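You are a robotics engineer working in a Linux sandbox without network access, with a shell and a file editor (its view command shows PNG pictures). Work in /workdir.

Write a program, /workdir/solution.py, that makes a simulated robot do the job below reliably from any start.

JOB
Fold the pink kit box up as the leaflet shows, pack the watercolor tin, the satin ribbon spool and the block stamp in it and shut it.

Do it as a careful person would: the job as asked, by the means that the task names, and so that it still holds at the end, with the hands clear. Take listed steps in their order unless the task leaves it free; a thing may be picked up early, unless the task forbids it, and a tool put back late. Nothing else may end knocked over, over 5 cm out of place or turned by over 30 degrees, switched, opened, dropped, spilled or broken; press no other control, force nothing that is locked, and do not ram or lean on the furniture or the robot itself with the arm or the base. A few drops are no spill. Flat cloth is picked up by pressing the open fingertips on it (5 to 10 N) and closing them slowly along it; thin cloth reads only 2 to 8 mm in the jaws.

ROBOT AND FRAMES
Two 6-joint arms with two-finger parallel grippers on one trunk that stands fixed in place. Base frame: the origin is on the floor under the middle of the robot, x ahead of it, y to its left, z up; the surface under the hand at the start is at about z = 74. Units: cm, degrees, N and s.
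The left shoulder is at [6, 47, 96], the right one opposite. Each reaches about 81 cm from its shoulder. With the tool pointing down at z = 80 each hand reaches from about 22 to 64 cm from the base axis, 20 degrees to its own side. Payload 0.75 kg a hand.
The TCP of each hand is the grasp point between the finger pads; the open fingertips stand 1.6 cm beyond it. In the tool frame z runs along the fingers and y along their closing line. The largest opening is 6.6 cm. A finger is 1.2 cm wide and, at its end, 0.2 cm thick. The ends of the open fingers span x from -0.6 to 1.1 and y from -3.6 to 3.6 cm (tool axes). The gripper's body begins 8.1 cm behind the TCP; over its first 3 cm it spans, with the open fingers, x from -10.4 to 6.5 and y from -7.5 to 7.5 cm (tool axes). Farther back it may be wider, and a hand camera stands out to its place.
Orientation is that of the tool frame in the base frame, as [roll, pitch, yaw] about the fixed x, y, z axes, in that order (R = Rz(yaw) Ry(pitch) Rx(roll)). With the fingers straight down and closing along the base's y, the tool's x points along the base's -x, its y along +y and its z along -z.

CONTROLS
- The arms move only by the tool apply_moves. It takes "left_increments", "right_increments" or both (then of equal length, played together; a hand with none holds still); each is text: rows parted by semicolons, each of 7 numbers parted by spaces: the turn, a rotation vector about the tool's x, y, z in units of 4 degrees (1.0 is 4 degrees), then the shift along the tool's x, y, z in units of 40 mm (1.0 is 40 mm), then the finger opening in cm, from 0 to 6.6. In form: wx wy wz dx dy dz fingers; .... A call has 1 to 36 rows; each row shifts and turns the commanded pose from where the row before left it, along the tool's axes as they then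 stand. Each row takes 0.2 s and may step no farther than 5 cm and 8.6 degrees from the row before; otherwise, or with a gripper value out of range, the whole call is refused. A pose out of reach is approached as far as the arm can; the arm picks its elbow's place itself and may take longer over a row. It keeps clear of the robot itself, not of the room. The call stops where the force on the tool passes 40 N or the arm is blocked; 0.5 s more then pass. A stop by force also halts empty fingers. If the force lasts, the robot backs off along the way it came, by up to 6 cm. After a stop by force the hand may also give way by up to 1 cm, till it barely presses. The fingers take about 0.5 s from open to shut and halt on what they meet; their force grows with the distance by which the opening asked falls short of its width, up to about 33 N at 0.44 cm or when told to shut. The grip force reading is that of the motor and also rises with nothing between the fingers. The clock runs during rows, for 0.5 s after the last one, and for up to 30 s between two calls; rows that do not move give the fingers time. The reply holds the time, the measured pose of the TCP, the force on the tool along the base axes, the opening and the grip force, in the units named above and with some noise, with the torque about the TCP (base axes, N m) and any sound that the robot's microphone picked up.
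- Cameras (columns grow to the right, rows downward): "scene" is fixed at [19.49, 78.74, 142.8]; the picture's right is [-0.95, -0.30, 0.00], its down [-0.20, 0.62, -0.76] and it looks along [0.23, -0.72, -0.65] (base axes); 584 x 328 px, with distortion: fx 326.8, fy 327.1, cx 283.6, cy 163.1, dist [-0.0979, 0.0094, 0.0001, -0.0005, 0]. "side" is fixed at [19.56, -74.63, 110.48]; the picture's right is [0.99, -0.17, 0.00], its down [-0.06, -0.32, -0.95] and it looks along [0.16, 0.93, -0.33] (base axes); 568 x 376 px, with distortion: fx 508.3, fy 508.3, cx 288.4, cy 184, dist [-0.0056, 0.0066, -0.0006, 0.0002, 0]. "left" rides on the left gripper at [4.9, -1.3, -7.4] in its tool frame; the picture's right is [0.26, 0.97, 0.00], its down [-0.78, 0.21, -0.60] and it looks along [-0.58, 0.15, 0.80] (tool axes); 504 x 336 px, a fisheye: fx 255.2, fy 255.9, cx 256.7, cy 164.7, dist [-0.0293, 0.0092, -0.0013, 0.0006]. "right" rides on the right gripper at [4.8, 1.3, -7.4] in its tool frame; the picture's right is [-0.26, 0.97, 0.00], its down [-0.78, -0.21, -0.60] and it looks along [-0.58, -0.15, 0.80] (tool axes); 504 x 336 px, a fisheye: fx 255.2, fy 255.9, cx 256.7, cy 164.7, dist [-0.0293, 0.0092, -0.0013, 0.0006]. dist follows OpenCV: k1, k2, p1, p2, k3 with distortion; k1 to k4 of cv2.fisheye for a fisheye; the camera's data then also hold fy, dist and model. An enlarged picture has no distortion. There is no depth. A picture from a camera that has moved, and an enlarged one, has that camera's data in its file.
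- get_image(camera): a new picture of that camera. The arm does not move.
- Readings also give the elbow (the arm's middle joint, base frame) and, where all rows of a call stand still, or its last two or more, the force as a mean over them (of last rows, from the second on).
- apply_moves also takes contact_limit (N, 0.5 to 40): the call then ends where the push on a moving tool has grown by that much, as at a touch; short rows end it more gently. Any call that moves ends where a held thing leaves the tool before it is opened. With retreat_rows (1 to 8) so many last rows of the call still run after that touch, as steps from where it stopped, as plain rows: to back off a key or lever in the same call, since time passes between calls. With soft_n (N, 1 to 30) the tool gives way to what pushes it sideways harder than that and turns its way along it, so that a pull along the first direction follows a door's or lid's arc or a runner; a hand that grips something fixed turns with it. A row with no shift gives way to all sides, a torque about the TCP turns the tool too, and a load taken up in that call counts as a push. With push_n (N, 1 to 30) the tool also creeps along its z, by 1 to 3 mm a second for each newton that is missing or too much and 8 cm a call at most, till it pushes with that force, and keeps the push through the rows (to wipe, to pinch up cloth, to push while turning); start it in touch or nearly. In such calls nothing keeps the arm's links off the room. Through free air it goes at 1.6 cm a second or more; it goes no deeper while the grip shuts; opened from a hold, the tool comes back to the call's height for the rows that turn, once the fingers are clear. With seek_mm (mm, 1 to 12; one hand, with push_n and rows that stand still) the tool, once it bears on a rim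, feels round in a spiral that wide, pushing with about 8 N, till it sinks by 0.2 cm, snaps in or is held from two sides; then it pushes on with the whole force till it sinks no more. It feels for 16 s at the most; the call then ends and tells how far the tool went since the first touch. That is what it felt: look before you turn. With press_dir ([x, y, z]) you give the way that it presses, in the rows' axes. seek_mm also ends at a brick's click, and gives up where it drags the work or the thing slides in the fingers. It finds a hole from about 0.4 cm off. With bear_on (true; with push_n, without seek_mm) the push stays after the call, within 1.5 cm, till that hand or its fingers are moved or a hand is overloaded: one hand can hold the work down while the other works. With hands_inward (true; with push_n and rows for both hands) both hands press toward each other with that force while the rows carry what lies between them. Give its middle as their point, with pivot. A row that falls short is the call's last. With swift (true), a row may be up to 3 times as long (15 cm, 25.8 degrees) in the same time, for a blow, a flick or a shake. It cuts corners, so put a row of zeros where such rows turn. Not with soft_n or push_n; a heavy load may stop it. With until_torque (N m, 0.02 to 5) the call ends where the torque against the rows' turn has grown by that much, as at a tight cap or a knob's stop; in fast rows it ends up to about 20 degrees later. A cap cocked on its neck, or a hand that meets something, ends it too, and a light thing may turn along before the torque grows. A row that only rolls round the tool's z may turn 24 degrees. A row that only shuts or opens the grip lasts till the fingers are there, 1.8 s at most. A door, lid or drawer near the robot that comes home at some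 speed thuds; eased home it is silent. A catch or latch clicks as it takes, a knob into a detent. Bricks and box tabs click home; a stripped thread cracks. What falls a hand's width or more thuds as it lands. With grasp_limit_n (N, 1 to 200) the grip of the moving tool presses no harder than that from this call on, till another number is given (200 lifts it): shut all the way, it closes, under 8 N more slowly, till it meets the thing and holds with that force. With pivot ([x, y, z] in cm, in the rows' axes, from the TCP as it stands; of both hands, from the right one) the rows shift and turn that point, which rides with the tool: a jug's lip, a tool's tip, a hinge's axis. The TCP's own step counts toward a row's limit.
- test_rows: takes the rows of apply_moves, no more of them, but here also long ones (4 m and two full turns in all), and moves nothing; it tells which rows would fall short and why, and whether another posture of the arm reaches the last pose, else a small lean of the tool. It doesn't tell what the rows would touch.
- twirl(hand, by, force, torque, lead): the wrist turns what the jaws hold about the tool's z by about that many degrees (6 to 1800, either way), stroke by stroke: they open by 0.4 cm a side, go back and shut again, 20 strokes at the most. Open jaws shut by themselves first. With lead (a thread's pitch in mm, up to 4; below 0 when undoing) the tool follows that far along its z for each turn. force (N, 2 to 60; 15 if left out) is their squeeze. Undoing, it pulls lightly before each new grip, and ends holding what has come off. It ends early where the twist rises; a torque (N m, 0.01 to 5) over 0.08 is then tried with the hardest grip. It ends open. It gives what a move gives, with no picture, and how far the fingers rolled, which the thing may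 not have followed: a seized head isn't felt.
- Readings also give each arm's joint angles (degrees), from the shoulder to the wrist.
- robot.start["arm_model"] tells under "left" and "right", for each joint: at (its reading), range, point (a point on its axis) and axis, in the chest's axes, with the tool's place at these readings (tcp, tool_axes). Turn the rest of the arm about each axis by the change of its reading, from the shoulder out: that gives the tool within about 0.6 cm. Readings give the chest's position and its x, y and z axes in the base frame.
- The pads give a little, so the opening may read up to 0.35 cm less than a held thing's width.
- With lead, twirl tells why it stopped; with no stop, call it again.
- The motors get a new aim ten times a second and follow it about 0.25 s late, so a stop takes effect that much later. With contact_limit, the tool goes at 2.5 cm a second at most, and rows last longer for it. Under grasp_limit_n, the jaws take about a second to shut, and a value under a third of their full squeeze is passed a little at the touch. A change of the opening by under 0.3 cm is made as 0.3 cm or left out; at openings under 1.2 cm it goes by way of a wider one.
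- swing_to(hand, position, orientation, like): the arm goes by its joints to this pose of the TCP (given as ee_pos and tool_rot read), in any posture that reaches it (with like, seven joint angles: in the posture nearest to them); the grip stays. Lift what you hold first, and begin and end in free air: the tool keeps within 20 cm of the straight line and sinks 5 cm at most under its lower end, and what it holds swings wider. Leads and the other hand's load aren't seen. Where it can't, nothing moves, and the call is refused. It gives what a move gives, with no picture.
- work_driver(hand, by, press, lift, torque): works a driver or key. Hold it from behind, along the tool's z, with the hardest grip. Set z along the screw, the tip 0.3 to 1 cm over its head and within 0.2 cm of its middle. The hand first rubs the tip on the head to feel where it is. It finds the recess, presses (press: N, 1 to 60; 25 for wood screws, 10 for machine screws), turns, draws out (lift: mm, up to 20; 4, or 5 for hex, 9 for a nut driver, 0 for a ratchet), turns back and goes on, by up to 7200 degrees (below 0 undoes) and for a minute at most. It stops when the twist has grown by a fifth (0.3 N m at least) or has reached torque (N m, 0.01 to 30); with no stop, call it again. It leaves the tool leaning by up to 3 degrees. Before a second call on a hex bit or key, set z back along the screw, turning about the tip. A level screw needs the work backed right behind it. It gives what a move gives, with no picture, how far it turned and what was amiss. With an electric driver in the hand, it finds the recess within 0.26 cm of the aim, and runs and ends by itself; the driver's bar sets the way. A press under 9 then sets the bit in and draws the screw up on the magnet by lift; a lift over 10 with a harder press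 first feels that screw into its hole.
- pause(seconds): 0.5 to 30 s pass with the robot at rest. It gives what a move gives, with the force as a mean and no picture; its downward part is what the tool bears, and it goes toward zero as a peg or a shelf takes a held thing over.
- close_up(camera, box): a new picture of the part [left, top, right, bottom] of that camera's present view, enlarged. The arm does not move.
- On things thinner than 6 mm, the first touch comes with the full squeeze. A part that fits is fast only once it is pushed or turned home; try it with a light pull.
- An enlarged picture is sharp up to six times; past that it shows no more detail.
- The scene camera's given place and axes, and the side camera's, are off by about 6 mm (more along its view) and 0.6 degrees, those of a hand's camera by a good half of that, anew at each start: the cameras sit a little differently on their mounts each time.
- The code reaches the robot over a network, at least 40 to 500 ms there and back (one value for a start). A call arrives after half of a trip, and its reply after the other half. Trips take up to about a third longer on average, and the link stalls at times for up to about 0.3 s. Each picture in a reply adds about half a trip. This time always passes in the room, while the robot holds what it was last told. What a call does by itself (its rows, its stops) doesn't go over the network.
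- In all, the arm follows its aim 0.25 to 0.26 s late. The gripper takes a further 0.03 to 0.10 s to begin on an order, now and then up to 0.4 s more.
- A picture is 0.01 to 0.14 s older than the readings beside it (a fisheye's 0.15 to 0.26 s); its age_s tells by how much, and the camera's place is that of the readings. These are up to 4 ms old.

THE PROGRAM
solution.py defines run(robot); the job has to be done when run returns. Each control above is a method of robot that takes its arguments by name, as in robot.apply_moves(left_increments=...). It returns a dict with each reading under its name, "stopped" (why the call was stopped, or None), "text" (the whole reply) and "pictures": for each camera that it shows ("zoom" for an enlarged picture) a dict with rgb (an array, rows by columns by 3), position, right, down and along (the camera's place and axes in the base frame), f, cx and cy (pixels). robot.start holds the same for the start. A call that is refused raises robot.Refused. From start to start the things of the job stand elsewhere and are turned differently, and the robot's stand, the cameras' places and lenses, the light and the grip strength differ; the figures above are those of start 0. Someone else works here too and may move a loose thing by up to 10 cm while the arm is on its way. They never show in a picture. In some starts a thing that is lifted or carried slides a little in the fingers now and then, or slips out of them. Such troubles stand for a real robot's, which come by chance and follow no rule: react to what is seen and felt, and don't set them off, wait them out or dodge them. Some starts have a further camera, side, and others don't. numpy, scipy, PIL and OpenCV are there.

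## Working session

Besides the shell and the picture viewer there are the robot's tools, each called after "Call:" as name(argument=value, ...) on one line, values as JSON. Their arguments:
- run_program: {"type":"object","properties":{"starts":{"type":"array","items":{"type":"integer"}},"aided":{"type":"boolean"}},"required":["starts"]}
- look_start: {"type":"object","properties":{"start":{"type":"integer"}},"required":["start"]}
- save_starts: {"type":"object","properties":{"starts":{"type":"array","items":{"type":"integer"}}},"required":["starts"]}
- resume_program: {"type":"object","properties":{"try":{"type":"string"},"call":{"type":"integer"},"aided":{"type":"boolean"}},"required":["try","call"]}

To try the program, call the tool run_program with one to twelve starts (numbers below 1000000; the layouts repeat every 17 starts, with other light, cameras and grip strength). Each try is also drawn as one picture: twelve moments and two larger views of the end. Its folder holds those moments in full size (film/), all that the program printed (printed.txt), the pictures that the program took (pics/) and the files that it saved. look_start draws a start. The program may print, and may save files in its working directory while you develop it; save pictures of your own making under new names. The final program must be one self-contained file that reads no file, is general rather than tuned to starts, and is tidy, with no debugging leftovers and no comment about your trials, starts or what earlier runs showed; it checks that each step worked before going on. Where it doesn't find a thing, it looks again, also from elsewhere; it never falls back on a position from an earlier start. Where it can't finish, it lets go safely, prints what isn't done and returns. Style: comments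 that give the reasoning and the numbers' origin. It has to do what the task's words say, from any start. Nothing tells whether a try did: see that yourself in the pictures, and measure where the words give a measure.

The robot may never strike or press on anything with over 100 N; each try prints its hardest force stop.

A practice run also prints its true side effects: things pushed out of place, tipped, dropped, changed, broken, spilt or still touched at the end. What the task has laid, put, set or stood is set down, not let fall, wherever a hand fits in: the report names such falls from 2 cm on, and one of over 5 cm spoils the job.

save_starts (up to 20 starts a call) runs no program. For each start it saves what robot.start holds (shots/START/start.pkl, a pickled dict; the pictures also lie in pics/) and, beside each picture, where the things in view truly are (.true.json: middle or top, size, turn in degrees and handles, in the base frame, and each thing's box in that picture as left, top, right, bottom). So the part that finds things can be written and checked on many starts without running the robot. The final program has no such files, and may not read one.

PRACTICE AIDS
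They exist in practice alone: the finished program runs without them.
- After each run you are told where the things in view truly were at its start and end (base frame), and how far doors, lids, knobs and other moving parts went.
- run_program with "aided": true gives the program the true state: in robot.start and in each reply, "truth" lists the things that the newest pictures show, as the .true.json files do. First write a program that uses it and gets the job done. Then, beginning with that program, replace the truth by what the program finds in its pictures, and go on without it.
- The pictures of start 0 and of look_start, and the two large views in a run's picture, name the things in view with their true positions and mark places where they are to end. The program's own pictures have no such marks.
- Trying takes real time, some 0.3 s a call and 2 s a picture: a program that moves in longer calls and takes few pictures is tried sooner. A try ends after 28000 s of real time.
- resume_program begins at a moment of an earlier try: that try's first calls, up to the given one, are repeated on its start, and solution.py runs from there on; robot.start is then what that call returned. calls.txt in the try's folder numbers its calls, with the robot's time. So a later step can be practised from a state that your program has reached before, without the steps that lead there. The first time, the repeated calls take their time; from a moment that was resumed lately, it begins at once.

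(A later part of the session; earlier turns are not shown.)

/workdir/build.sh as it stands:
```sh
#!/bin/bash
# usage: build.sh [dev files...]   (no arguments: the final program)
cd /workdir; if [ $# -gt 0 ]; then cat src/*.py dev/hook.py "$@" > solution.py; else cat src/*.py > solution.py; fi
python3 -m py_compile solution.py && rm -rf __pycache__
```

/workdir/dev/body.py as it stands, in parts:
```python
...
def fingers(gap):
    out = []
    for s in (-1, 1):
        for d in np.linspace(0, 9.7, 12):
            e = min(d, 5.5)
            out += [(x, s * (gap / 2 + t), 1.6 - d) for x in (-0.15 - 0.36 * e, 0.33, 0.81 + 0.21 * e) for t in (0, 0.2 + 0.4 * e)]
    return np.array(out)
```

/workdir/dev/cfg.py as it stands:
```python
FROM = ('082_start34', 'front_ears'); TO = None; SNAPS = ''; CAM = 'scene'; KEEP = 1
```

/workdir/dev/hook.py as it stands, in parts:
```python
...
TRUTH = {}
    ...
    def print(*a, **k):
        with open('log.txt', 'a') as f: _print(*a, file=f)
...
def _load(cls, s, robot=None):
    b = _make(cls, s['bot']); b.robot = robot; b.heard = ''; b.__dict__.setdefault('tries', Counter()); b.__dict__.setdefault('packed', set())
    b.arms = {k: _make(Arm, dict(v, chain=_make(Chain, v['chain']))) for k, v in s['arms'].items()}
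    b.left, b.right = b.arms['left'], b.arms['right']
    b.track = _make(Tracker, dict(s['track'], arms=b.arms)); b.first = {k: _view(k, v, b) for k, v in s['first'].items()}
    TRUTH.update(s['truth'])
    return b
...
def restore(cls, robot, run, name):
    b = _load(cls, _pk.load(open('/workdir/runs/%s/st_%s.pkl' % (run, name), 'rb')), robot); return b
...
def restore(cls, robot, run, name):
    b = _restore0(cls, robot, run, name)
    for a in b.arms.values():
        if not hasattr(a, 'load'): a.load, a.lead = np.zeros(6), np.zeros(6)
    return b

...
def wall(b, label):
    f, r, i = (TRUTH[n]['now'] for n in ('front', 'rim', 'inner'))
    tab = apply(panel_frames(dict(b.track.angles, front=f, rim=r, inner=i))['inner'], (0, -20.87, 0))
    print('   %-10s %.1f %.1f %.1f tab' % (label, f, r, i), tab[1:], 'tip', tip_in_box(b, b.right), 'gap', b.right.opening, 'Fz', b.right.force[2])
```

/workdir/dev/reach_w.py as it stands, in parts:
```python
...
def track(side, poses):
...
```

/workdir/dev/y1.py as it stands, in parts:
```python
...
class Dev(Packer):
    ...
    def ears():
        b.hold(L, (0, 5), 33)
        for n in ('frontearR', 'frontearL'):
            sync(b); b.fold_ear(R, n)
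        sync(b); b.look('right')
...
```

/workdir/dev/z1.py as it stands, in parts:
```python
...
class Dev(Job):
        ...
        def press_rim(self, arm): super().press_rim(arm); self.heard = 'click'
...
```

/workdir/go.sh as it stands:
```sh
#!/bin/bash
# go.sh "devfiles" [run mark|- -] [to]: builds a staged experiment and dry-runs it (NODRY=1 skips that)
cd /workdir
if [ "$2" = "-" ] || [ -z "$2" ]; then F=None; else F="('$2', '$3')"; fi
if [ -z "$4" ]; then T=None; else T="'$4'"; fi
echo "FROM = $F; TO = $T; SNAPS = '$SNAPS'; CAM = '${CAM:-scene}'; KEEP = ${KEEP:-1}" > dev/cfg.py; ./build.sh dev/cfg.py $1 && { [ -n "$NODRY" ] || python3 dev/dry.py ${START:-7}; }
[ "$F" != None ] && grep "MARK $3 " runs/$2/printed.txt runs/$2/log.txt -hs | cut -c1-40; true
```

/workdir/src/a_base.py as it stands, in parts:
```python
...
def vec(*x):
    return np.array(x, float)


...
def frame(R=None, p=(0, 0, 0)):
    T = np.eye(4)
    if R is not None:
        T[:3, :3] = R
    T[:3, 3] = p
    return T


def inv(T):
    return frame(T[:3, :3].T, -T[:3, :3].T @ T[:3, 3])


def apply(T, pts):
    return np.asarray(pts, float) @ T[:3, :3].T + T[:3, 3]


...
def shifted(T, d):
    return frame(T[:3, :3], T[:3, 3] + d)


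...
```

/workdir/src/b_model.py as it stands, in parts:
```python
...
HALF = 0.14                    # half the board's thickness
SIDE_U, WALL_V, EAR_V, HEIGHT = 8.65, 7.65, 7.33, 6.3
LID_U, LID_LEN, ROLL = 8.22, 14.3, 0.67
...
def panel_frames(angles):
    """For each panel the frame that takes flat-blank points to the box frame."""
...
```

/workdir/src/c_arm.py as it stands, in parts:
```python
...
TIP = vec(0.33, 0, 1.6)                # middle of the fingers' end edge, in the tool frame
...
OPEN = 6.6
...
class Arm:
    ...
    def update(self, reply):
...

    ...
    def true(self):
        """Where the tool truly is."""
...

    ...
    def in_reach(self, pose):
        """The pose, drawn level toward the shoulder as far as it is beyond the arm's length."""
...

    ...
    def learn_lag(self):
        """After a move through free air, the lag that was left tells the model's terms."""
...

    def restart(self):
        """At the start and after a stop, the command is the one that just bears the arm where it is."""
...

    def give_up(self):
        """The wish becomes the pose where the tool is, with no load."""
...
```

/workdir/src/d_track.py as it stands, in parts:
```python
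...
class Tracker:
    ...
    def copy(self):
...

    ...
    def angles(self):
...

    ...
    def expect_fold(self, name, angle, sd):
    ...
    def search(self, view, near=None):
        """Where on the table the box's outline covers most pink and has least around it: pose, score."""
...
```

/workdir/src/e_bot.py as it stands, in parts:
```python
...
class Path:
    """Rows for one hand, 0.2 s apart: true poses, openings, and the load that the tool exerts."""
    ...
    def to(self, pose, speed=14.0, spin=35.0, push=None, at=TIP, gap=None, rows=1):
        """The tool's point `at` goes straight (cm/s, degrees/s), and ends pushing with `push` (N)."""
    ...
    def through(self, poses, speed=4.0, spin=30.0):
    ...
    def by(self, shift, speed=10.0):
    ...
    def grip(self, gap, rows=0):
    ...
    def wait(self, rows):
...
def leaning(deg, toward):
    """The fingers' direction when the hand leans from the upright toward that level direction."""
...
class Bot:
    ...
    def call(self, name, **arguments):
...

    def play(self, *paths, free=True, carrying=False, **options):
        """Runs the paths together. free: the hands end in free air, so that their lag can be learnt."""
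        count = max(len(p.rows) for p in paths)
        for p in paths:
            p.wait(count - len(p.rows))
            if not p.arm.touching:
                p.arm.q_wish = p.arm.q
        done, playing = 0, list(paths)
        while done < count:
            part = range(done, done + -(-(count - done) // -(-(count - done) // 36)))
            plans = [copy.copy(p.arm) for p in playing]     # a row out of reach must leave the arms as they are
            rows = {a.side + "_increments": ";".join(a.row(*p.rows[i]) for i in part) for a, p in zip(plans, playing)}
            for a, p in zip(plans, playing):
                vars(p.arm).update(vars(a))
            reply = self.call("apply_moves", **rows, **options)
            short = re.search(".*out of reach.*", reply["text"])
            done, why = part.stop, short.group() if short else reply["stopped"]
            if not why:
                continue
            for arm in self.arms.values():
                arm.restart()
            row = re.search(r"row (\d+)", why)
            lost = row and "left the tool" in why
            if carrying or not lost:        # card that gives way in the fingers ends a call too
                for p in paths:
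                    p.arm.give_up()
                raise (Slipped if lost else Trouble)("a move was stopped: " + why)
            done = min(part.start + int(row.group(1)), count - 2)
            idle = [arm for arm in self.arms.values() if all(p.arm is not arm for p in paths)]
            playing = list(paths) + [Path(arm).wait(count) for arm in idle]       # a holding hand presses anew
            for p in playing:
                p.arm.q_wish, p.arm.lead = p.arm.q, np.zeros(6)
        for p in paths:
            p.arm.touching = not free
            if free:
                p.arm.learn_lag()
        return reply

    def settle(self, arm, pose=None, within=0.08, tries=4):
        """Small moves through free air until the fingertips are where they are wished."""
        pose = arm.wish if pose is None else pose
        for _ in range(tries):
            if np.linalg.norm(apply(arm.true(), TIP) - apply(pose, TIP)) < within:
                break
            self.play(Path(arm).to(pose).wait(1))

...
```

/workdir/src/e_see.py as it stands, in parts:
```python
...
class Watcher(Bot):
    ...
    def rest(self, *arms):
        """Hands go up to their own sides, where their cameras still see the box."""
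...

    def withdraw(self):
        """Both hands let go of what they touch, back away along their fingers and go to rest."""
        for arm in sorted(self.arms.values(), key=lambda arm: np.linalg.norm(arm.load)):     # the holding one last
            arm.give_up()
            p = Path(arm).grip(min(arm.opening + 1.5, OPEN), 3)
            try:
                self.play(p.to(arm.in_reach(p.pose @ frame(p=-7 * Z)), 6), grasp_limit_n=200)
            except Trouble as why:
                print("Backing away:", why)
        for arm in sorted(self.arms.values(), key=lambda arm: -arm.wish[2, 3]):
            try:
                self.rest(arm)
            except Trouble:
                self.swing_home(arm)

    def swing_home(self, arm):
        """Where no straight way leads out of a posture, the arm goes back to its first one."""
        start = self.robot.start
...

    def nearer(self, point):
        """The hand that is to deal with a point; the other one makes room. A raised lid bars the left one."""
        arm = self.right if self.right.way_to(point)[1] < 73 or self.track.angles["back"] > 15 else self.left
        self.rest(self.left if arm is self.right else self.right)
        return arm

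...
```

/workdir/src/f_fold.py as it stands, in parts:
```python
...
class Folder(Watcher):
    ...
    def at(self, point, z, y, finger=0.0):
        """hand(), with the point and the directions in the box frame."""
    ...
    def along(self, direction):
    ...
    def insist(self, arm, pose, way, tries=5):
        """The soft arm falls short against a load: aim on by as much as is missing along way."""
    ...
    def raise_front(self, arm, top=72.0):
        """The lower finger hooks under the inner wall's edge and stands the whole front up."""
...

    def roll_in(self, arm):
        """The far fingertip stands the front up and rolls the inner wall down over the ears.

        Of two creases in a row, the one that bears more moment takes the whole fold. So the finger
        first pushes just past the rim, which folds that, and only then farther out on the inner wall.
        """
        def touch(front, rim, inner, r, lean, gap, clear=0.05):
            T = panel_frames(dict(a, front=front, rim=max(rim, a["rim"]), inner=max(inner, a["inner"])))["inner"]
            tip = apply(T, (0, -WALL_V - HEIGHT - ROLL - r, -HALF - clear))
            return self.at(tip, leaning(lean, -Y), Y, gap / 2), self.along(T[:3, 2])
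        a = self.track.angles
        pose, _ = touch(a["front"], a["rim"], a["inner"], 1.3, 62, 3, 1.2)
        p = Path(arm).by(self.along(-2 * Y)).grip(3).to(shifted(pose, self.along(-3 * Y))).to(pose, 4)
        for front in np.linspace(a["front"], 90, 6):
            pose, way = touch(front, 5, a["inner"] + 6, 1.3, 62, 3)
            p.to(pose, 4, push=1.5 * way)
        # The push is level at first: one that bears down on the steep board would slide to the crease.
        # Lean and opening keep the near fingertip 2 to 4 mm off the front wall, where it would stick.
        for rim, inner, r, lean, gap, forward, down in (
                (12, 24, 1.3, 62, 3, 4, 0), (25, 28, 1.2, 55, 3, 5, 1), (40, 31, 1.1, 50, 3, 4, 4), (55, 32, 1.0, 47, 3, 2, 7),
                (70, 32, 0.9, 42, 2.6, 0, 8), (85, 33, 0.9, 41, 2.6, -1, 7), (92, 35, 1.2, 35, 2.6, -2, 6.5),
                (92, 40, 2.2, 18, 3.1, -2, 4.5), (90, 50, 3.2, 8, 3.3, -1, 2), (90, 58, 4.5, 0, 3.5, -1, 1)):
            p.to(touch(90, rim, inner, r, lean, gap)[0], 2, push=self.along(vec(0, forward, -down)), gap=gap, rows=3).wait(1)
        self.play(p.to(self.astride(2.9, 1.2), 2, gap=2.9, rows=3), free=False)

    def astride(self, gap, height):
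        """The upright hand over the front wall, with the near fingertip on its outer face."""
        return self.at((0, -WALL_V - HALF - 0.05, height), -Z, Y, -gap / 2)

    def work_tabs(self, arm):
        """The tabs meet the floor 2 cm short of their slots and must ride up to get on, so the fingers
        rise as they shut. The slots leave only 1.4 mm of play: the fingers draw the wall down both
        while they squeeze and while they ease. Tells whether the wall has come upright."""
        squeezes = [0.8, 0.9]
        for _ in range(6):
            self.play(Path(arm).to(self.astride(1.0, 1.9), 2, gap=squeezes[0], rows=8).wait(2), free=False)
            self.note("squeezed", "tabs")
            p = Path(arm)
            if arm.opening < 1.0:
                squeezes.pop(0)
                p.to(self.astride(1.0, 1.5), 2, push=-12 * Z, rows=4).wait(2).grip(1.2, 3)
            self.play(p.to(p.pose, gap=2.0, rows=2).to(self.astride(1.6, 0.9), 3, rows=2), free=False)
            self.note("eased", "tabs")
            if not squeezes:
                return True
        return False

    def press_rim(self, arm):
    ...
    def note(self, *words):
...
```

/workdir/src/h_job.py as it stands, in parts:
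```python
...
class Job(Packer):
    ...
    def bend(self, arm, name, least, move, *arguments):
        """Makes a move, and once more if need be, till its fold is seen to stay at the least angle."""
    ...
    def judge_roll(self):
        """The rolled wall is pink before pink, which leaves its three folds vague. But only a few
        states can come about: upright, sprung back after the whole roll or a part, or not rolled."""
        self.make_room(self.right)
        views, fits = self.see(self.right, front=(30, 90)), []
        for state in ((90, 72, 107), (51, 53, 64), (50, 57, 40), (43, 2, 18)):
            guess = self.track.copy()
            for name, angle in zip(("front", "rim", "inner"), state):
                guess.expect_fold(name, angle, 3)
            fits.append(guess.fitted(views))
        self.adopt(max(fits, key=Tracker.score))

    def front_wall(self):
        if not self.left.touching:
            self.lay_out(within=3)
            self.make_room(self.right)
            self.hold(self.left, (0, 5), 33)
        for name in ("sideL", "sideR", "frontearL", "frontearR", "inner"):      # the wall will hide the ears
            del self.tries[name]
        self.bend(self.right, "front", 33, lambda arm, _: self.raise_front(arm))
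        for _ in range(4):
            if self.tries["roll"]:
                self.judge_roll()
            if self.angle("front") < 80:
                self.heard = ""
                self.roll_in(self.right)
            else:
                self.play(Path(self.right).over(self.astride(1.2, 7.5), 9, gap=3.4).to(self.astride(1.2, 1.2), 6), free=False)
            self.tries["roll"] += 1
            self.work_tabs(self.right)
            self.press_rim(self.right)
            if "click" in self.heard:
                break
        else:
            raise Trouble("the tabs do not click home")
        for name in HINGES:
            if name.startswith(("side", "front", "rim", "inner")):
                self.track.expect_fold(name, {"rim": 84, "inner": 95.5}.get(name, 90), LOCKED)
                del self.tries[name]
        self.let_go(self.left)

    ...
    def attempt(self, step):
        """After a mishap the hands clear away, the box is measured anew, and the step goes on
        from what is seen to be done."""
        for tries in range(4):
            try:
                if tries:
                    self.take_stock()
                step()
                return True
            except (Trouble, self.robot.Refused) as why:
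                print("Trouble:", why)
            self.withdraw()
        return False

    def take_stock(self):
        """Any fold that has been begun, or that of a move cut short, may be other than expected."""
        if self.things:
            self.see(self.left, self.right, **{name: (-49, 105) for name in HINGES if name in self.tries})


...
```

Call:
resume_program(try="082_start34", call=259, aided=true)

```text
start 34: the program ran to its end; ended at 538 s after 12 calls; force stops 0; side effects: kit box is still touched; kit box front is still touched; kit box inner is still touched; picture: runs/084_start34/film.png
truly, at the start (base frame, cm): pink kit box middle [34.3, 12.3, 74.1], turned 0.0 degrees; watercolor tin middle [30.4, -16.0, 74.8], turned 59.0 degrees; pink kit box inside top [34.3, 12.5, 74.3], turned 0.0 degrees; satin ribbon spool middle [50.9, -9.7, 74.8], turned -133.0 degrees; block stamp middle [52.4, -24.3, 74.8], turned -85.0 degrees; pink kit box left side middle [22.5, 12.3, 74.1], turned to -0.0 degrees (shut 90.0, open 0.0); pink kit box left front ear middle [22.5, 2.0, 74.1], turned to -0.0 degrees (shut 90.0, open 0.0); pink kit box front wall middle [34.3, 1.5, 74.1], turned to -0.0 degrees (shut 90.0, open 0.0); pink kit box wall top middle [34.3, -2.0, 74.1], turned to -0.0 degrees (shut 90.0, open 0.0); pink kit box inner wall middle [34.3, -5.5, 74.1], turned to -0.0 degrees (shut 90.0, open 0.0); pink kit box left back ear middle [22.5, 22.6, 74.1], turned to 0.0 degrees (shut 90.0, open 0.0); pink kit box back wall middle [34.3, 23.1, 74.1], turned to -0.0 degrees (shut 90.0, open 0.0); pink kit box right side middle [46.1, 12.3, 74.1], turned to -0.0 degrees (shut 90.0, open 0.0); pink kit box right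 front ear middle [46.1, 2.0, 74.1], turned to -0.0 degrees (shut 90.0, open 0.0); pink kit box right back ear middle [46.1, 22.6, 74.1], turned to 0.0 degrees (shut 90.0, open 0.0); pink kit box left lid wing middle [23.7, 33.8, 74.1], turned to 0.0 degrees (shut 90.0, open 0.0)
truly, at the end (base frame, cm): pink kit box middle [40.0, 5.1, 74.1], turned 1.0 degrees; watercolor tin middle [41.1, -27.8, 74.8], turned 30.0 degrees; pink kit box inside top [40.0, 5.3, 74.3], turned 1.0 degrees; satin ribbon spool middle [47.4, -35.7, 74.8], turned -133.0 degrees; block stamp middle [52.4, -24.3, 74.8], turned -85.0 degrees; pink kit box inner wall middle [40.1, -0.7, 77.5], turned to 59.7 degrees (shut 90.0, open 0.0); pink kit box front wall middle [40.2, -2.6, 77.3], turned to 89.0 degrees (shut 90.0, open 0.0); pink kit box wall top middle [40.2, -2.3, 80.4], turned to 97.2 degrees (shut 90.0, open 0.0); pink kit box back wall middle [39.9, 15.9, 74.2], turned to 0.0 degrees (shut 90.0, open 0.0); pink kit box right front ear middle [45.8, -2.2, 77.2], turned to 89.6 degrees (shut 90.0, open 0.0); pink kit box left front ear middle [34.5, -2.3, 77.2], turned to 89.6 degrees (shut 90.0, open 0.0); pink kit box right side middle [48.6, 5.2, 77.3], turned to 91.2 degrees (shut 90.0, open 0.0); pink kit box left side middle [31.5, 5.0, 77.3], turned to 91.2 degrees (shut 90.0, open 0.0); pink kit box left back ear middle [29.4, 14.5, 77.3], turned to -40.8 degrees (shut 90.0, open 0.0); pink kit box right back ear middle [50.4, 14.8, 77.3], turned to -40.8 degrees (shut 90.0, open 0.0); pink kit box lid middle [39.7, 26.2, 74.2], turned to -0.0 degrees (shut 90.0, open 0.0)
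truly, parts that move: pink kit box left side turns from 90 (shut) to 0 (open) degrees: -0 at the start, -0 to 91.3 on the way, 91.2 at the end; pink kit box left front ear turns from 90 (shut) to 0 (open) degrees: -0 at the start, -0 to 90.1 on the way, 89.6 at the end; pink kit box front wall turns from 90 (shut) to 0 (open) degrees: -0 at the start, -0 to 90.4 on the way, 89 at the end; pink kit box wall top turns from 90 (shut) to 0 (open) degrees: -0 at the start, -0 to 97.2 on the way, 97.2 at the end; pink kit box inner wall turns from 90 (shut) to 0 (open) degrees: -0 at the start, -0 to 59.7 on the way, 59.7 at the end; pink kit box left back ear turns from 90 (shut) to 0 (open) degrees: 0 at the start, -40.8 to 0 on the way, -40.8 at the end; pink kit box back wall turns from 90 (shut) to 0 (open) degrees: -0 at the start, -0 to -0 on the way, 0 at the end; pink kit box right side turns from 90 (shut) to 0 (open) degrees: -0 at the start, -0 to 91.9 on the way, 91.2 at the end
```

```bash
cd /workdir && tail -n +3 runs/084_start34/log.txt | cut -c1-170
```

```text
        88.9   1.4  18.1  r 0.60 off -0.10 far [-7.62  7.55] near [-9.03  4.89] F [-6.7  5.1] mv 0.0 74.1 0
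   1    90.4  10.3  26.1  r 0.85 off -0.20 far [-6.93  7.6 ] near [-8.62  5.11] F [-8.1 -3.3] mv 0.0 74.1 0
   3    90.4  14.8  33.4  r 0.87 off -0.25 far [-6.7   7.44] near [-8.82  5.16] F [-8.1  7.6] mv 0.0 74.1 0
   5    87.3  56.8  34.9  r 1.01 off -0.23 far [-6.39  6.61] near [-8.47  4.78] F [-1.3 11.2] mv 0.0 74.1 0
   7    85.4  82.6  38.6  r 2.31 off -0.13 far [-5.43  5.39] near [-8.44  4.4 ] F [-7.6  9.5] mv 0.0 74.1 0
        89.0  97.2  59.4  r 5.15 off 0.09 far [-4.76  1.63] near [-7.68  1.61] F [0.2 5.4] mv 0.0 74.1 0
```

```bash
cd /workdir && grep -A2 "pinch inner" runs/082_start46/log.txt runs/082_start34/log.txt -h | cut -c1-150; sed -i 's/^DR = .*/DR = -0.7/' dev/z2.py; NODRY=1 ./go.sh "dev/z1.py dev/z2.py" 082_start46 front_ears
```

```text
   . pinch inner 5.04 box [42.3, 6.7, 74.2] 1.0 tilt 0 inner=11.0
   see[178] 0.98 [43.2, 5.5] -2.0 err [0.01 0.03 0.35] backearR=0.7?  
     (-0.98 0.06)
   . pinch inner 6.11 box [40.9, 6.6, 74.2] -1.0 tilt 0 rim=7.5 inner=50.5
   see[198] 0.98 [42.0, 5.4] -5.0 err [ 0.04  0.06 -0.22] rim=0.1 inner=23.2  
MARK break_creases call 198 t=299.4 box [42.0, 5.4, 74.2] -5.0 tilt 0 
--
   . pinch inner 6.25 box [41.4, 6.4, 74.2] 2.0 tilt 0 rim=9.0 inner=38.6
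   see[201] 0.95 [41.3, 5.7] 2.0 err [-0.2  -0.52 -0.36] rim=0.2 inner=16.0  
MARK break_creases call 201 t=344.3 box [41.3, 5.7, 74.2] 2.0 tilt 0 
MARK front_ears call 256 t=445.1 box [40
```

Call:
resume_program(try="082_start46", call=256, aided=true)

```text
start 46: the program ran to its end; ended at 481 s after 12 calls; force stops 0; side effects: kit box is still touched; kit box front is still touched; kit box inner is still touched; picture: runs/085_start46/film.png
truly, at the start (base frame, cm): pink kit box middle [39.3, 3.6, 74.1], turned 22.0 degrees; watercolor tin middle [32.8, -27.0, 74.8], turned -84.0 degrees; pink kit box inside top [39.2, 3.8, 74.3], turned 22.0 degrees; satin ribbon spool middle [48.8, -31.2, 74.8], turned -88.0 degrees; block stamp middle [56.1, -22.3, 74.8], turned -140.0 degrees; pink kit box back wall middle [35.1, 13.6, 74.1], turned to -0.0 degrees (shut 90.0, open 0.0); pink kit box left side middle [28.3, -0.9, 74.1], turned to -0.0 degrees (shut 90.0, open 0.0); pink kit box left back ear middle [24.4, 8.6, 74.1], turned to 0.0 degrees (shut 90.0, open 0.0); pink kit box front wall middle [43.4, -6.4, 74.1], turned to -0.0 degrees (shut 90.0, open 0.0); pink kit box right side middle [50.2, 8.1, 74.1], turned to -0.0 degrees (shut 90.0, open 0.0); pink kit box right back ear middle [46.3, 17.6, 74.1], turned to 0.0 degrees (shut 90.0, open 0.0); pink kit box left front ear middle [32.3, -10.4, 74.1], turned to -0.0 degrees (shut 90.0, open 0.0); pink kit box lid middle [31.2, 23.1, 74.1], turned to -0.0 degrees (shut 90.0, open 0.0); pink kit box wall top middle [44.7, -9.6, 74.1], turned to -0.0 degrees (shut 90.0, open 0.0); pink kit box left lid wing middle [21.3, 19.4, 74.1], turned to 0.0 degrees (shut 90.0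, open 0.0); pink kit box right front ear middle [54.1, -1.4, 74.1], turned to -0.0 degrees (shut 90.0, open 0.0)
truly, at the end (base frame, cm): pink kit box middle [40.2, 4.7, 74.1], turned -3.0 degrees; watercolor tin middle [32.8, -27.0, 74.8], turned -84.0 degrees; pink kit box inside top [40.2, 4.9, 74.3], turned -3.0 degrees; satin ribbon spool middle [48.8, -31.2, 74.8], turned -88.0 degrees; block stamp middle [56.1, -22.3, 74.8], turned -140.0 degrees; pink kit box inner wall middle [39.8, -1.3, 78.4], turned to 139.5 degrees (shut 90.0, open 0.0); pink kit box front wall middle [39.7, -2.9, 77.3], turned to 90.4 degrees (shut 90.0, open 0.0); pink kit box wall top middle [39.7, -2.8, 80.8], turned to 11.8 degrees (shut 90.0, open 0.0); pink kit box back wall middle [40.8, 15.5, 74.2], turned to 0.0 degrees (shut 90.0, open 0.0); pink kit box right front ear middle [45.4, -2.9, 77.2], turned to 90.0 degrees (shut 90.0, open 0.0); pink kit box left front ear middle [34.1, -2.2, 77.3], turned to 90.0 degrees (shut 90.0, open 0.0); pink kit box right side middle [48.7, 4.2, 77.3], turned to 91.5 degrees (shut 90.0, open 0.0); pink kit box left side middle [31.5, 5.2, 77.3], turned to 89.9 degrees (shut 90.0, open 0.0); pink kit box right back ear middle [51.3, 13.6, 77.4], turned to -41.6 degrees (shut 90.0, open 0.0); pink kit box left back ear middle [30.1, 14.8, 77.3], turned to -42.2 degrees (shut 90.0, open 0.0); pink kit box lid middle [41.4, 25.8, 74.2], turned to -0.0 degrees (shut 90.0, open 0.0)
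truly, parts that move: pink kit box back wall turns from 90 (shut) to 0 (open) degrees: -0 at the start, -0 to 0.1 on the way, 0 at the end; pink kit box left side turns from 90 (shut) to 0 (open) degrees: -0 at the start, -0 to 160.4 on the way, 89.9 at the end; pink kit box left back ear turns from 90 (shut) to 0 (open) degrees: 0 at the start, -75.3 to 0.5 on the way, -42.2 at the end; pink kit box front wall turns from 90 (shut) to 0 (open) degrees: -0 at the start, -0.1 to 90.4 on the way, 90.4 at the end; pink kit box right side turns from 90 (shut) to 0 (open) degrees: -0 at the start, -0 to 160.5 on the way, 91.5 at the end; pink kit box right back ear turns from 90 (shut) to 0 (open) degrees: 0 at the start, -74.3 to 0.7 on the way, -41.6 at the end; pink kit box left front ear turns from 90 (shut) to 0 (open) degrees: -0 at the start, -75.9 to 153.2 on the way, 90 at the end; pink kit box lid turns from 90 (shut) to 0 (open) degrees: -0 at the start, -0.1 to -0 on the way, -0 at the end
```

```bash
cd /workdir && cat runs/085_start46/log.txt | cut -c1-170
```

```text
   . raised front box [40.2, 4.7, 74.1] -3.0 tilt 0 sideL=89.7 frontearL=88.7 backearL=-42.2 sideR=91.9 frontearR=89.2 backearR=-41.6 front=75.6 rim=9.7 inner=44.5
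   see[262] 0.97 [40.2, 4.7] -3.0 err [-0.02  0.09 -0.3 ] frontearR=88.3 front=39.8 rim=1.4 inner=25.1  
        88.7   1.7  25.1  r 1.02 off -0.04 far [-7.44  7.93] near [-8.83  5.25] F [-7.8  5.2] mv 0.0 74.1 0
   1    90.4   8.7  35.9  r 1.42 off -0.10 far [-6.53  7.99] near [-8.2   5.51] F [-6.6 -5.6] mv 0.0 74.1 0
   3    90.4  13.8  50.4  r 1.45 off -0.12 far [-6.14  7.59] near [-8.28  5.25] F [-3.8  5.8] mv 0.0 74.1 0
   5    85.5  12.9 115.2  r 1.80 off -0.03 far [-6.48  6.04] near [-8.55  4.26] F [-4.3  9.4] mv 0.0 74.1 0
   7    86.5  10.4 123.4  r 3.09 off -0.01 far [-5.51  5.06] near [-8.48  4.12] F [-7.9  6.6] mv 0.0 74.1 0
        90.4  11.5 139.6  r 5.54 off 0.08 far [-4.63  2.19] near [-7.61  2.17] F [-1.6  6.9] mv 0.0 74.1 0
```

```bash
cd /workdir && cat > dev/z2.py <<'E'
def trace(b, label=''):
    f, r, i = (TRUTH[n]['now'] for n in ('front', 'rim', 'inner'))
    F = panel_frames(dict(b.track.angles, front=f, rim=r, inner=i))
    t = TRUTH['pink kit box']; moved = np.r_[np.array(t['centre'][:2]) - b.box0, 0]
    B = inv(shifted(b.track.box, moved)) @ b.right.true()
    far, near = (apply(B, TIP + k * (b.right.opening / 2 + 0.2) * Y) for k in (1, -1))
    loc = apply(inv(F['inner']), far)
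    print('   %-3s %5.1f %5.1f %5.1f  r %.2f off %.2f' % (label, f, r, i, -loc[1] - WALL_V - HEIGHT - ROLL, -loc[2] - HALF), 'far', far[1:], 'near', near[1:], 'F', b.right.force[1:], 'mv', moved[1], t['centre'][2], t['tilt'], 'gap', b.right.opening)
def break_rim(self, arm):
    def touch(front, rim, inner, lean, clear=0.0):
        T = panel_frames(dict(a, front=front, rim=max(rim, a["rim"]), inner=max(inner, a["inner"])))["inner"]
        return self.at(apply(T, (0, -WALL_V - HEIGHT - ROLL - R0, -HALF - clear)), leaning(lean, -Y), Y, 0.45)
    a = self.track.angles
    pose = touch(a["front"], 0, 0, 62, 1.2)
    p = Path(arm).by(self.along(-2 * Y)).to(shifted(pose, self.along(-3 * Y)), gap=0.5).to(pose, 4)
    for front in np.linspace(a["front"], 90, 6):
        p.to(touch(front, 3, 0, 62), 4, push=self.along(1.5 * Y))
    self.play(p, free=False); trace(self); p = Path(arm)
    for n, (rim, inner, lean, forward, down) in enumerate(((10, 30, 50, 5, 3), (15, 42, 35, 8, 7), (30, 40, 22, 7, 9), (50, 35, 10, 4, 10), (80, 25, 0, 2, 10))):
        p.to(touch(90, rim, inner, lean), 2, push=self.along(vec(0, forward, -down)), rows=3).wait(1)
        if n in (1, 2, 3): self.play(p, free=False); trace(self, str(n)); p = Path(arm)
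    self.play(p.wait(10), free=False); trace(self)
    p = Path(arm).to(touch(90, 50, 20, 30), rows=5)
    self.play(p.through([touch(f, 45, 20, 50) for f in np.linspace(90, 40, 5)], 6).to(touch(40, 45, 20, 62, 1.2))); trace(self)
def run(robot):
    b = restore(Dev, robot, *FROM)
    b.bend(b.right, "front", 33, lambda arm, _: b.raise_front(arm))
    b.box0 = np.array(TRUTH['pink kit box']['centre'][:2])
    break_rim(b, b.right)
    for n, v in (('front', 51), ('rim', 48), ('inner', 25)): b.track.expect_fold(n, v, 3)
    b.roll_in(b.right); trace(b)
    b.work_tabs(b.right); b.press_rim(b.right)
R0 = 0.6
E
./go.sh "dev/z1.py dev/z2.py" 082_start46 front_ears 2>&1 | tail -4
```

```text
dry ok: 15 moves, 67 s
MARK front_ears call 256 t=445.1 box [40
```

Call:
resume_program(try="082_start46", call=256, aided=true)

```text
start 46: the program ran to its end; ended at 536 s after 30 calls; force stops 0; side effects: kit box is still touched; picture: runs/086_start46/film.png
truly, at the start (base frame, cm): pink kit box middle [39.3, 3.6, 74.1], turned 22.0 degrees; watercolor tin middle [32.8, -27.0, 74.8], turned -84.0 degrees; pink kit box inside top [39.2, 3.8, 74.3], turned 22.0 degrees; satin ribbon spool middle [48.8, -31.2, 74.8], turned -88.0 degrees; block stamp middle [56.1, -22.3, 74.8], turned -140.0 degrees; pink kit box back wall middle [35.1, 13.6, 74.1], turned to -0.0 degrees (shut 90.0, open 0.0); pink kit box left side middle [28.3, -0.9, 74.1], turned to -0.0 degrees (shut 90.0, open 0.0); pink kit box left back ear middle [24.4, 8.6, 74.1], turned to 0.0 degrees (shut 90.0, open 0.0); pink kit box front wall middle [43.4, -6.4, 74.1], turned to -0.0 degrees (shut 90.0, open 0.0); pink kit box right side middle [50.2, 8.1, 74.1], turned to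 -0.0 degrees (shut 90.0, open 0.0); pink kit box right back ear middle [46.3, 17.6, 74.1], turned to 0.0 degrees (shut 90.0, open 0.0); pink kit box left front ear middle [32.3, -10.4, 74.1], turned to -0.0 degrees (shut 90.0, open 0.0); pink kit box lid middle [31.2, 23.1, 74.1], turned to -0.0 degrees (shut 90.0, open 0.0); pink kit box wall top middle [44.7, -9.6, 74.1], turned to -0.0 degrees (shut 90.0, open 0.0); pink kit box left lid wing middle [21.3, 19.4, 74.1], turned to 0.0 degrees (shut 90.0, open 0.0); pink kit box right front ear middle [54.1, -1.4, 74.1], turned to -0.0 degrees (shut 90.0, open 0.0)
truly, at the end (base frame, cm): pink kit box middle [40.1, 4.5, 74.1], turned -4.0 degrees; watercolor tin middle [32.8, -27.0, 74.8], turned -84.0 degrees; pink kit box inside top [40.1, 4.7, 74.3], turned -4.0 degrees; satin ribbon spool middle [48.8, -31.2, 74.8], turned -88.0 degrees; block stamp middle [56.1, -22.3, 74.8], turned -140.0 degrees; pink kit box wall top middle [39.6, -2.8, 80.5], turned to 88.7 degrees (shut 90.0, open 0.0); pink kit box back wall middle [40.9, 15.3, 74.2], turned to 0.0 degrees (shut 90.0, open 0.0); pink kit box inner wall middle [39.6, -2.4, 77.4], turned to 90.7 degrees (shut 90.0, open 0.0); pink kit box front wall middle [39.6, -3.2, 77.3], turned to 89.6 degrees (shut 90.0, open 0.0); pink kit box right front ear middle [45.2, -3.2, 77.2], turned to 89.6 degrees (shut 90.0, open 0.0); pink kit box left front ear middle [33.9, -2.4, 77.3], turned to 89.6 degrees (shut 90.0, open 0.0); pink kit box right side middle [48.7, 3.9, 77.3], turned to 91.2 degrees (shut 90.0, open 0.0); pink kit box left side middle [31.5, 5.1, 77.3], turned to 90.0 degrees (shut 90.0, open 0.0); pink kit box right back ear middle [51.3,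 13.2, 77.3], turned to -41.5 degrees (shut 90.0, open 0.0); pink kit box left back ear middle [30.2, 14.8, 77.3], turned to -42.2 degrees (shut 90.0, open 0.0); pink kit box lid middle [41.6, 25.6, 74.2], turned to -0.0 degrees (shut 90.0, open 0.0)
truly, parts that move: pink kit box back wall turns from 90 (shut) to 0 (open) degrees: -0 at the start, -0 to -0 on the way, 0 at the end; pink kit box left side turns from 90 (shut) to 0 (open) degrees: -0 at the start, -0 to 90 on the way, 90 at the end; pink kit box left back ear turns from 90 (shut) to 0 (open) degrees: 0 at the start, -42.2 to 0 on the way, -42.2 at the end; pink kit box front wall turns from 90 (shut) to 0 (open) degrees: -0 at the start, -0 to 90.5 on the way, 89.6 at the end; pink kit box right side turns from 90 (shut) to 0 (open) degrees: -0 at the start, -0 to 91.9 on the way, 91.2 at the end; pink kit box right back ear turns from 90 (shut) to 0 (open) degrees: 0 at the start, -41.6 to 0 on the way, -41.5 at the end; pink kit box left front ear turns from 90 (shut) to 0 (open) degrees: -0 at the start, -0 to 90.8 on the way, 89.6 at the end; pink kit box lid turns from 90 (shut) to 0 (open) degrees: -0 at the start, -0 to -0 on the way, -0 at the end
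```

```bash
cd /workdir && tail -n +3 runs/086_start46/log.txt | cut -c1-170
```

```text
        89.4   1.4  25.1  r 1.06 off -0.04 far [-7.33  7.97] near [-7.77  7.13] F [-7.3  4.7] mv 0.0 74.1 0 gap 0.55
   1    90.4  12.6  40.6  r 0.97 off -0.11 far [-6.69  7.55] near [-7.47  7.  ] F [-11.9   8.9] mv 0.0 74.1 0 gap 0.55
   2    90.5  21.5  44.3  r 1.02 off -0.11 far [-6.42  7.36] near [-7.25  7.01] F [-14.2  10. ] mv 0.0 74.1 0 gap 0.5
   3    90.4  33.9  44.3  r 1.08 off -0.12 far [-6.17  7.08] near [-7.06  6.92] F [-12.  11.] mv 0.0 74.1 0 gap 0.5
        90.4  46.9  41.2  r 1.12 off -0.10 far [-5.99  6.83] near [-6.89  6.81] F [-10.   12.8] mv 0.0 74.1 0 gap 0.5
        50.9  23.3  25.3  r 0.19 off 1.76 far [-13.65   6.03] near [-14.09   5.19] F [2.6 2.8] mv 0.0 74.1 0 gap 0.55
   [270] STOP stopped in row 8 (right hand): the held thing left the tool; the commanded pose is now the [-2.6, 1.4, 2.8] [-2.1, -1.6, 1.2]
        89.1  97.0  62.5  r 5.48 off 0.32 far [-4.65  1.29] near [-7.86  1.26] F [4.2 7.2] mv 0.0 74.1 0 gap 2.81
   squeezed   90.0 70.1 109.9 tab [-7.02  0.28] tip [-0.25 -7.23  1.34] gap 0.88 Fz -7.9
   [273] heard: click, click
   eased      89.6 80.9 98.4 tab [-6.91  0.16] tip [-0.06 -7.01  0.73] gap 2.04 Fz 3.5
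   squeezed   89.7 81.2 99.1 tab [-7.02  0.16] tip [-0.4  -7.33  1.29] gap 1.01 Fz -7.3
   eased      89.6 81.1 98.1 tab [-6.9   0.16] tip [-0.15 -7.04  0.64] gap 2.02 Fz 3.9
   squeezed   89.7 81.5 98.8 tab [-7.02  0.15] tip [-0.45 -7.37  1.26] gap 1.05 Fz -7.0
   eased      89.6 81.4 97.9 tab [-6.91  0.16] tip [-0.2  -7.07  0.64] gap 2.06 Fz 3.6
   squeezed   89.7 81.7 98.7 tab [-7.03  0.15] tip [-0.42 -7.39  1.27] gap 1.03 Fz -7.0
   eased      89.6 81.6 97.7 tab [-6.91  0.15] tip [-0.14 -6.99  0.61] gap 2.02 Fz 4.0
   squeezed   89.7 81.6 98.0 tab [-6.94  0.15] tip [-0.41 -7.35  1.2 ] gap 1.07 Fz -6.5
   eased      89.6 81.6 97.7 tab [-6.91  0.15] tip [-0.2  -7.05  0.61] gap 2.04 Fz 3.4
   squeezed   89.7 82.2 98.1 tab [-7.02  0.14] tip [-0.54 -7.4   1.08] gap 0.94 Fz -2.0
   eased      89.6 83.0 96.3 tab [-6.91  0.14] tip [-0.2  -7.03  0.78] gap 2.02 Fz 3.2
   pressed    89.6 88.7 90.7 tab [-6.92  0.07] tip [ 0.2  -6.89  8.42] gap 0.0 Fz -6.1
```

```bash
cd /workdir && cp -r src keep/src_082 && python3 - <<'E'
f='src/f_fold.py'; s=open(f).read()
old=s[s.index("    def roll_in(self, arm):"):s.index("    def astride(self")]
new='''    def on_inner(self, front, rim, inner, r, lean, finger, clear=0.05):
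        """A fingertip on the inner wall's outer face, r from its crease, at these fold angles."""
        T = panel_frames(dict(self.track.angles, front=front, rim=rim, inner=inner))["inner"]
        return self.at(apply(T, (0, -WALL_V - HEIGHT - ROLL - r, -HALF - clear)), leaning(lean, -Y), Y, finger)

    def break_rim(self, arm):
        """The nearly shut fingertips stand the front up and fold the narrow rim over the ears.

        The inner wall's crease is broken already, and the softer for it: under one fingertip it would
        take the whole fold. Two that lie across it, 0.9 cm from outside to outside, hold it at their angle.
        """
        def pose(front, rim, inner, lean, clear=0.0):
            rim = max(rim, a["rim"])
            lean = min(lean, 165 - front - rim)         # 15 degrees flatter than the rim, so as to bear on its edge
            return self.on_inner(front, rim, min(max(inner, a["inner"]), 180 - lean - front - rim), 0.6, lean, 0.45, clear)
        a = self.track.angles
        first = pose(a["front"], 0, 0, 62, 0.8)
        self.play(Path(arm).by(self.along(-2 * Y)).to(shifted(first, self.along(-3 * Y)), gap=0.5).to(first, 4).wait(1))
        self.settle(arm)
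        p = Path(arm)
        for front in np.linspace(a["front"], 90, 6):
            p.to(pose(front, 3, 0, 62), 4, push=self.along(1.5 * Y))
        for rim, inner, lean, forward, down in ((10, 30, 50, 5, 3), (15, 42, 35, 8, 7), (30, 40, 22, 7, 9),
                                                (50, 35, 10, 4, 11), (75, 25, 0, 2, 12)):
            p.to(pose(90, rim, inner, lean), 2, push=self.along(vec(0, forward, -down)), rows=3).wait(1)
        self.play(p, free=False)
        self.note("punched", "tabs")
        self.insist(arm, p.pose, -Z, tries=2)
        self.play(Path(arm).wait(10), free=False)
        self.note("punched", "tabs")
        p = Path(arm).to(pose(90, 40, 20, 30), rows=5).through([pose(f, 35, 20, 50) for f in np.linspace(90, 45, 5)], 6)
        self.play(p.to(pose(45, 35, 20, 52, 1.5)))
        for name, angle in (("front", 51), ("rim", max(a["rim"], 38)), ("inner", max(a["inner"], 24))):
            self.track.expect_fold(name, angle, 4)

    def roll_in(self, arm):
        """The far fingertip stands the front up again and rolls the inner wall down over the ears.

        Of two creases in a row, the one that bears more moment takes the whole fold. So the finger
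        first pushes just past the rim, which folds that, and only then farther out on the inner wall.
        """
        a = self.track.angles
        first = self.on_inner(a["front"], a["rim"], a["inner"], 1.0, 52, 1.5, 1.2)
        p = Path(arm).by(self.along(-2 * Y)).grip(3).to(shifted(first, self.along(-3 * Y))).to(first, 4)
        for front in np.linspace(a["front"], 90, 6):
            p.to(self.on_inner(front, a["rim"], a["inner"] + 4, 1.0, 52, 1.5), 4, push=self.along(1.5 * Y))
        # Lean and opening keep the near fingertip 2 to 4 mm off the front wall, where it would stick.
        for rim, inner, r, lean, gap, forward, down in (
                (55, 32, 1.0, 47, 3, 2, 6), (70, 32, 0.9, 42, 2.6, 0, 8), (85, 33, 0.9, 41, 2.6, -1, 7),
                (92, 35, 1.2, 35, 2.6, -2, 6.5), (92, 40, 2.2, 18, 3.1, -2, 4.5), (90, 50, 3.2, 8, 3.3, -1, 2),
                (90, 58, 4.5, 0, 3.5, -1, 1)):
            pose = self.on_inner(90, max(rim, a["rim"]), max(inner, a["inner"]), r, lean, gap / 2)
            p.to(pose, 2, push=self.along(vec(0, forward, -down)), gap=gap, rows=3).wait(1)
        self.play(p.to(self.astride(2.9, 1.2), 2, gap=2.9, rows=3), free=False)
        self.note("rolled", "tabs")

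'''
s=s.replace(old,new)
s=s.replace('''        while they squeeze and while they ease. Tells whether the wall has come upright."""
        squeezes = [0.8, 0.9]
        for _ in range(6):
            self.play(Path(arm).to(self.astride(1.0, 1.9), 2, gap=squeezes[0], rows=8).wait(2), free=False)
            self.note("squeezed", "tabs")
            p = Path(arm)
            if arm.opening < 1.0:
                squeezes.pop(0)
''','''        while they squeeze and while they ease."""
        squeezes = [0.8, 0.9]
        for _ in range(5):
            self.play(Path(arm).to(self.astride(1.0, 1.9), 2, gap=squeezes[0], rows=8).wait(2), free=False)
            self.note("squeezed", "tabs")
            p = Path(arm)
            if arm.opening < 1.0:       # the wall has come upright
                squeezes.pop(0)
''').replace('''            if not squeezes:
                return True
        return False
''','''            if not squeezes or "click" in self.heard:
                return
''')
open(f,'w').write(s)

f='src/h_job.py'; s=open(f).read()
s=s.replace('''                self.heard = ""
                self.roll_in(self.right)''','''                self.heard = ""
                self.break_rim(self.right)
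                self.roll_in(self.right)''')
s=s.replace("((90, 72, 107), (51, 53, 64), (50, 57, 40), (43, 2, 18))","((90, 72, 107), (51, 48, 66), (51, 38, 25), (43, 2, 18))")
open(f,'w').write(s)

f='src/e_bot.py'; s=open(f).read()
old=s[s.index("    def play(self"):s.index("    def settle(self")]
new='''    def play(self, *paths, free=True, carrying=False, **options):
        """Runs the paths together. free: the hands end in free air, so that their lag can be learnt."""
        count = max(len(p.rows) for p in paths)
        rows = {p.arm: p.wait(count - len(p.rows)).rows for p in paths}
        for arm in rows:
            if not arm.touching:
                arm.q_wish = arm.q
        while count:
            part = math.ceil(count / math.ceil(count / 36))
            plans = {arm: copy.copy(arm) for arm in rows}       # a row out of reach must leave the arms as they are
            text = {a.side + "_increments": ";".join(plans[a].row(*row) for row in rows[a][:part]) for a in rows}
            for arm, plan in plans.items():
                vars(arm).update(vars(plan))
            reply = self.call("apply_moves", **text, **options)
            short = re.search(".*out of reach.*", reply["text"])
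            why = short.group() if short else reply["stopped"]
            if why:
                for arm in self.arms.values():
                    arm.restart()
                row = re.search(r"row (\\d+)", why)
                lost = row and "left the tool" in why
                if carrying or not lost:        # card that gives way in the fingers ends a call too
                    for p in paths:
                        p.arm.give_up()
                    raise (Slipped if lost else Trouble)("a move was stopped: " + why)
                part = max(min(int(row.group(1)), count - 3), 0)
                for arm in self.arms.values():
                    if all(p.arm is not arm for p in paths):
                        rows[arm] = [None] * part + self.press_anew(arm).wait(count).rows
                    arm.q_wish, arm.lead = arm.q, np.zeros(6)
            count, rows = count - part, {arm: rest[part:] for arm, rest in rows.items()}
        for p in paths:
            p.arm.touching = not free
            if free:
                p.arm.learn_lag()
        return reply

    def press_anew(self, arm):
        """A stop takes the load off both hands; a holding one puts it on again from where it is."""
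        push = arm.load[:3]
        arm.give_up()
        return Path(arm).to(arm.wish, push=push, rows=3)

'''
s=s.replace(old,new)
open(f,'w').write(s)

f='src/e_see.py'; s=open(f).read()
old=s[s.index("    def withdraw(self"):s.index("        for arm in sorted(self.arms.values(), key=lambda arm: -arm.wish[2, 3]):")]
new='''    def withdraw(self):
        """Both hands let go of what they touch, back away along their fingers and go to rest.
        A holding hand goes last, since sprung card may cling to the other one's fingers."""
        first, last = sorted(self.arms.values(), key=lambda arm: np.linalg.norm(arm.load))
        for arm in (first, last):
            try:
                if arm is first and last.load.any():
                    self.play(self.press_anew(last), free=False)
            except Trouble as why:
                print("Holding the box:", why)
            arm.give_up()
            p = Path(arm).grip(min(arm.opening + 1.5, OPEN), 3)
            try:
                self.play(p.to(arm.in_reach(p.pose @ frame(p=-7 * Z)), 6), grasp_limit_n=200)
            except Trouble as why:
                print("Backing away:", why)
'''
s=s.replace(old,new)
open(f,'w').write(s)
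E
sed -n 1,30p src/a_base.py
```

```text
import copy
import re
from collections import Counter
from itertools import product

import numpy as np
import cv2
from scipy.spatial.transform import Rotation
from scipy.optimize import least_squares
from scipy.ndimage import map_coordinates


# ---------------------------------------------------------------- geometry (cm, degrees)

def vec(*x):
    return np.array(x, float)


def unit(v):
    v = np.asarray(v, float)
    return v / max(np.linalg.norm(v), 1e-12)


def rot(axis, deg):
    return cv2.Rodrigues(unit(axis) * np.radians(deg))[0]


def rotvec(R):
    return np.degrees(Rotation.from_matrix(R).as_rotvec())
```

```bash
cd /workdir && sed -i 's/^import re$/import math\nimport re/' src/a_base.py && python3 - <<'E'
f='src/e_see.py'; s=open(f).read()
old=s[s.index("    def withdraw(self"):s.index("    def nearer(self")]
new='''    def withdraw(self):
        """Both hands let go of what they touch, back away along their fingers and go to rest.
        A holding hand goes last, since sprung card may cling to the other one's fingers."""
        def hold_on(arm):
            self.play(self.press_anew(arm), free=False)

        def back_away(arm):
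            arm.give_up()
            p = Path(arm).grip(min(arm.opening + 1.5, OPEN), 3)
            self.play(p.to(arm.in_reach(p.pose @ frame(p=-7 * Z)), 6), grasp_limit_n=200)
        first, last = sorted(self.arms.values(), key=lambda arm: np.linalg.norm(arm.load))
        self.went_well(hold_on, last)
        self.went_well(back_away, first)
        self.went_well(back_away, last)
        for arm in sorted(self.arms.values(), key=lambda arm: -arm.wish[2, 3]):
            if not self.went_well(self.rest, arm):
                self.went_well(self.swing_home, arm)

    def went_well(self, action, *arguments):
        try:
            action(*arguments)
        except (Trouble, self.robot.Refused) as why:
            print("Trouble:", why)
            return False
        return True

    def swing_home(self, arm):
        """Where no straight way leads out of a posture, the arm goes back to its first one."""
        start = self.robot.start
        self.call("swing_to", hand=arm.side, position=start[arm.side + "_ee_pos"],
                  orientation=start[arm.side + "_tool_rot"], like=start[arm.side + "_joint angles"])
        arm.restart()
        arm.give_up()

'''
s=s.replace(old,new)
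open(f,'w').write(s)
f='src/h_job.py'; s=open(f).read()
old=s[s.index("        for tries in range(4):\n            try:"):s.index("    def take_stock")]
new='''        for tries in range(4):
            if (not tries or self.went_well(self.take_stock)) and self.went_well(step):
                return True
            self.withdraw()
        return False

'''
s=s.replace(old,new)
open(f,'w').write(s)
E
cat > dev/z2.py <<'E'
def run(robot):
    s = _pk.load(open('/workdir/runs/082_start34/s/286_see.pk', 'rb'))[1]
    s['first'] = _pk.load(open('/workdir/runs/082_start34/st_sides.pkl', 'rb'))['first']
    b = _load(Dev, s, robot)
    print(b.tries, b.left.touching)
    b.tries['roll'] = 1; del b.tries['front']
    for n, v in (('front', 50), ('rim', 50), ('inner', 60)): b.track.expect_fold(n, v, 10)
    print(b.attempt(b.front_wall))
E
sed -n '/MARK front_ears/,$p' runs/082_start34/log.txt | grep -n "see\[" | head -3 | cut -c1-60; sed -n 284,290p runs/082_start34/calls.txt | cut -c1-100; ./go.sh "dev/z1.py" 2>&1 | tail -8;  NODRY=1 ./go.sh "dev/z1.py dev/z2.py"
```

```text
3:   see[265] 0.96 [40.0, 5.1] 1.0 err [-0.18 -0.49 -0.3 ] f
15:   see[286] 0.77 [39.8, 4.8] -1.0 err [-0.22 -0.45  0.32]
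29:   see[311] 0.91 [39.6, 4.5] -2.0 err [-0.23 -0.41 -0.31]
284 578.7 s get_image
285 579.3 s get_image
286 579.8 s get_image
287 588.7 s apply_moves
288 594.6 s apply_moves
289 601.0 s apply_moves
290 603.8 s apply_moves
  !! pinch:1926/pinch_up:1344 step -23.1 left row 13/26 q [ 46.  39.  98. -69.  20.  16.]
  !! pinch:1926/pinch_up:1347 step -27.2 left row 6/12 q [ 44.  35.  94. -32.  25. -21.]
  !! bend:1911/fold_ear:1413 hands 3.0 row 57/78
  !! bend:1911/fold_over:1376 step -27.3 left row 21/40 q [ 31.  28. 117. -75.  20.  12.]
dry ok: 171 moves, 697 s
```

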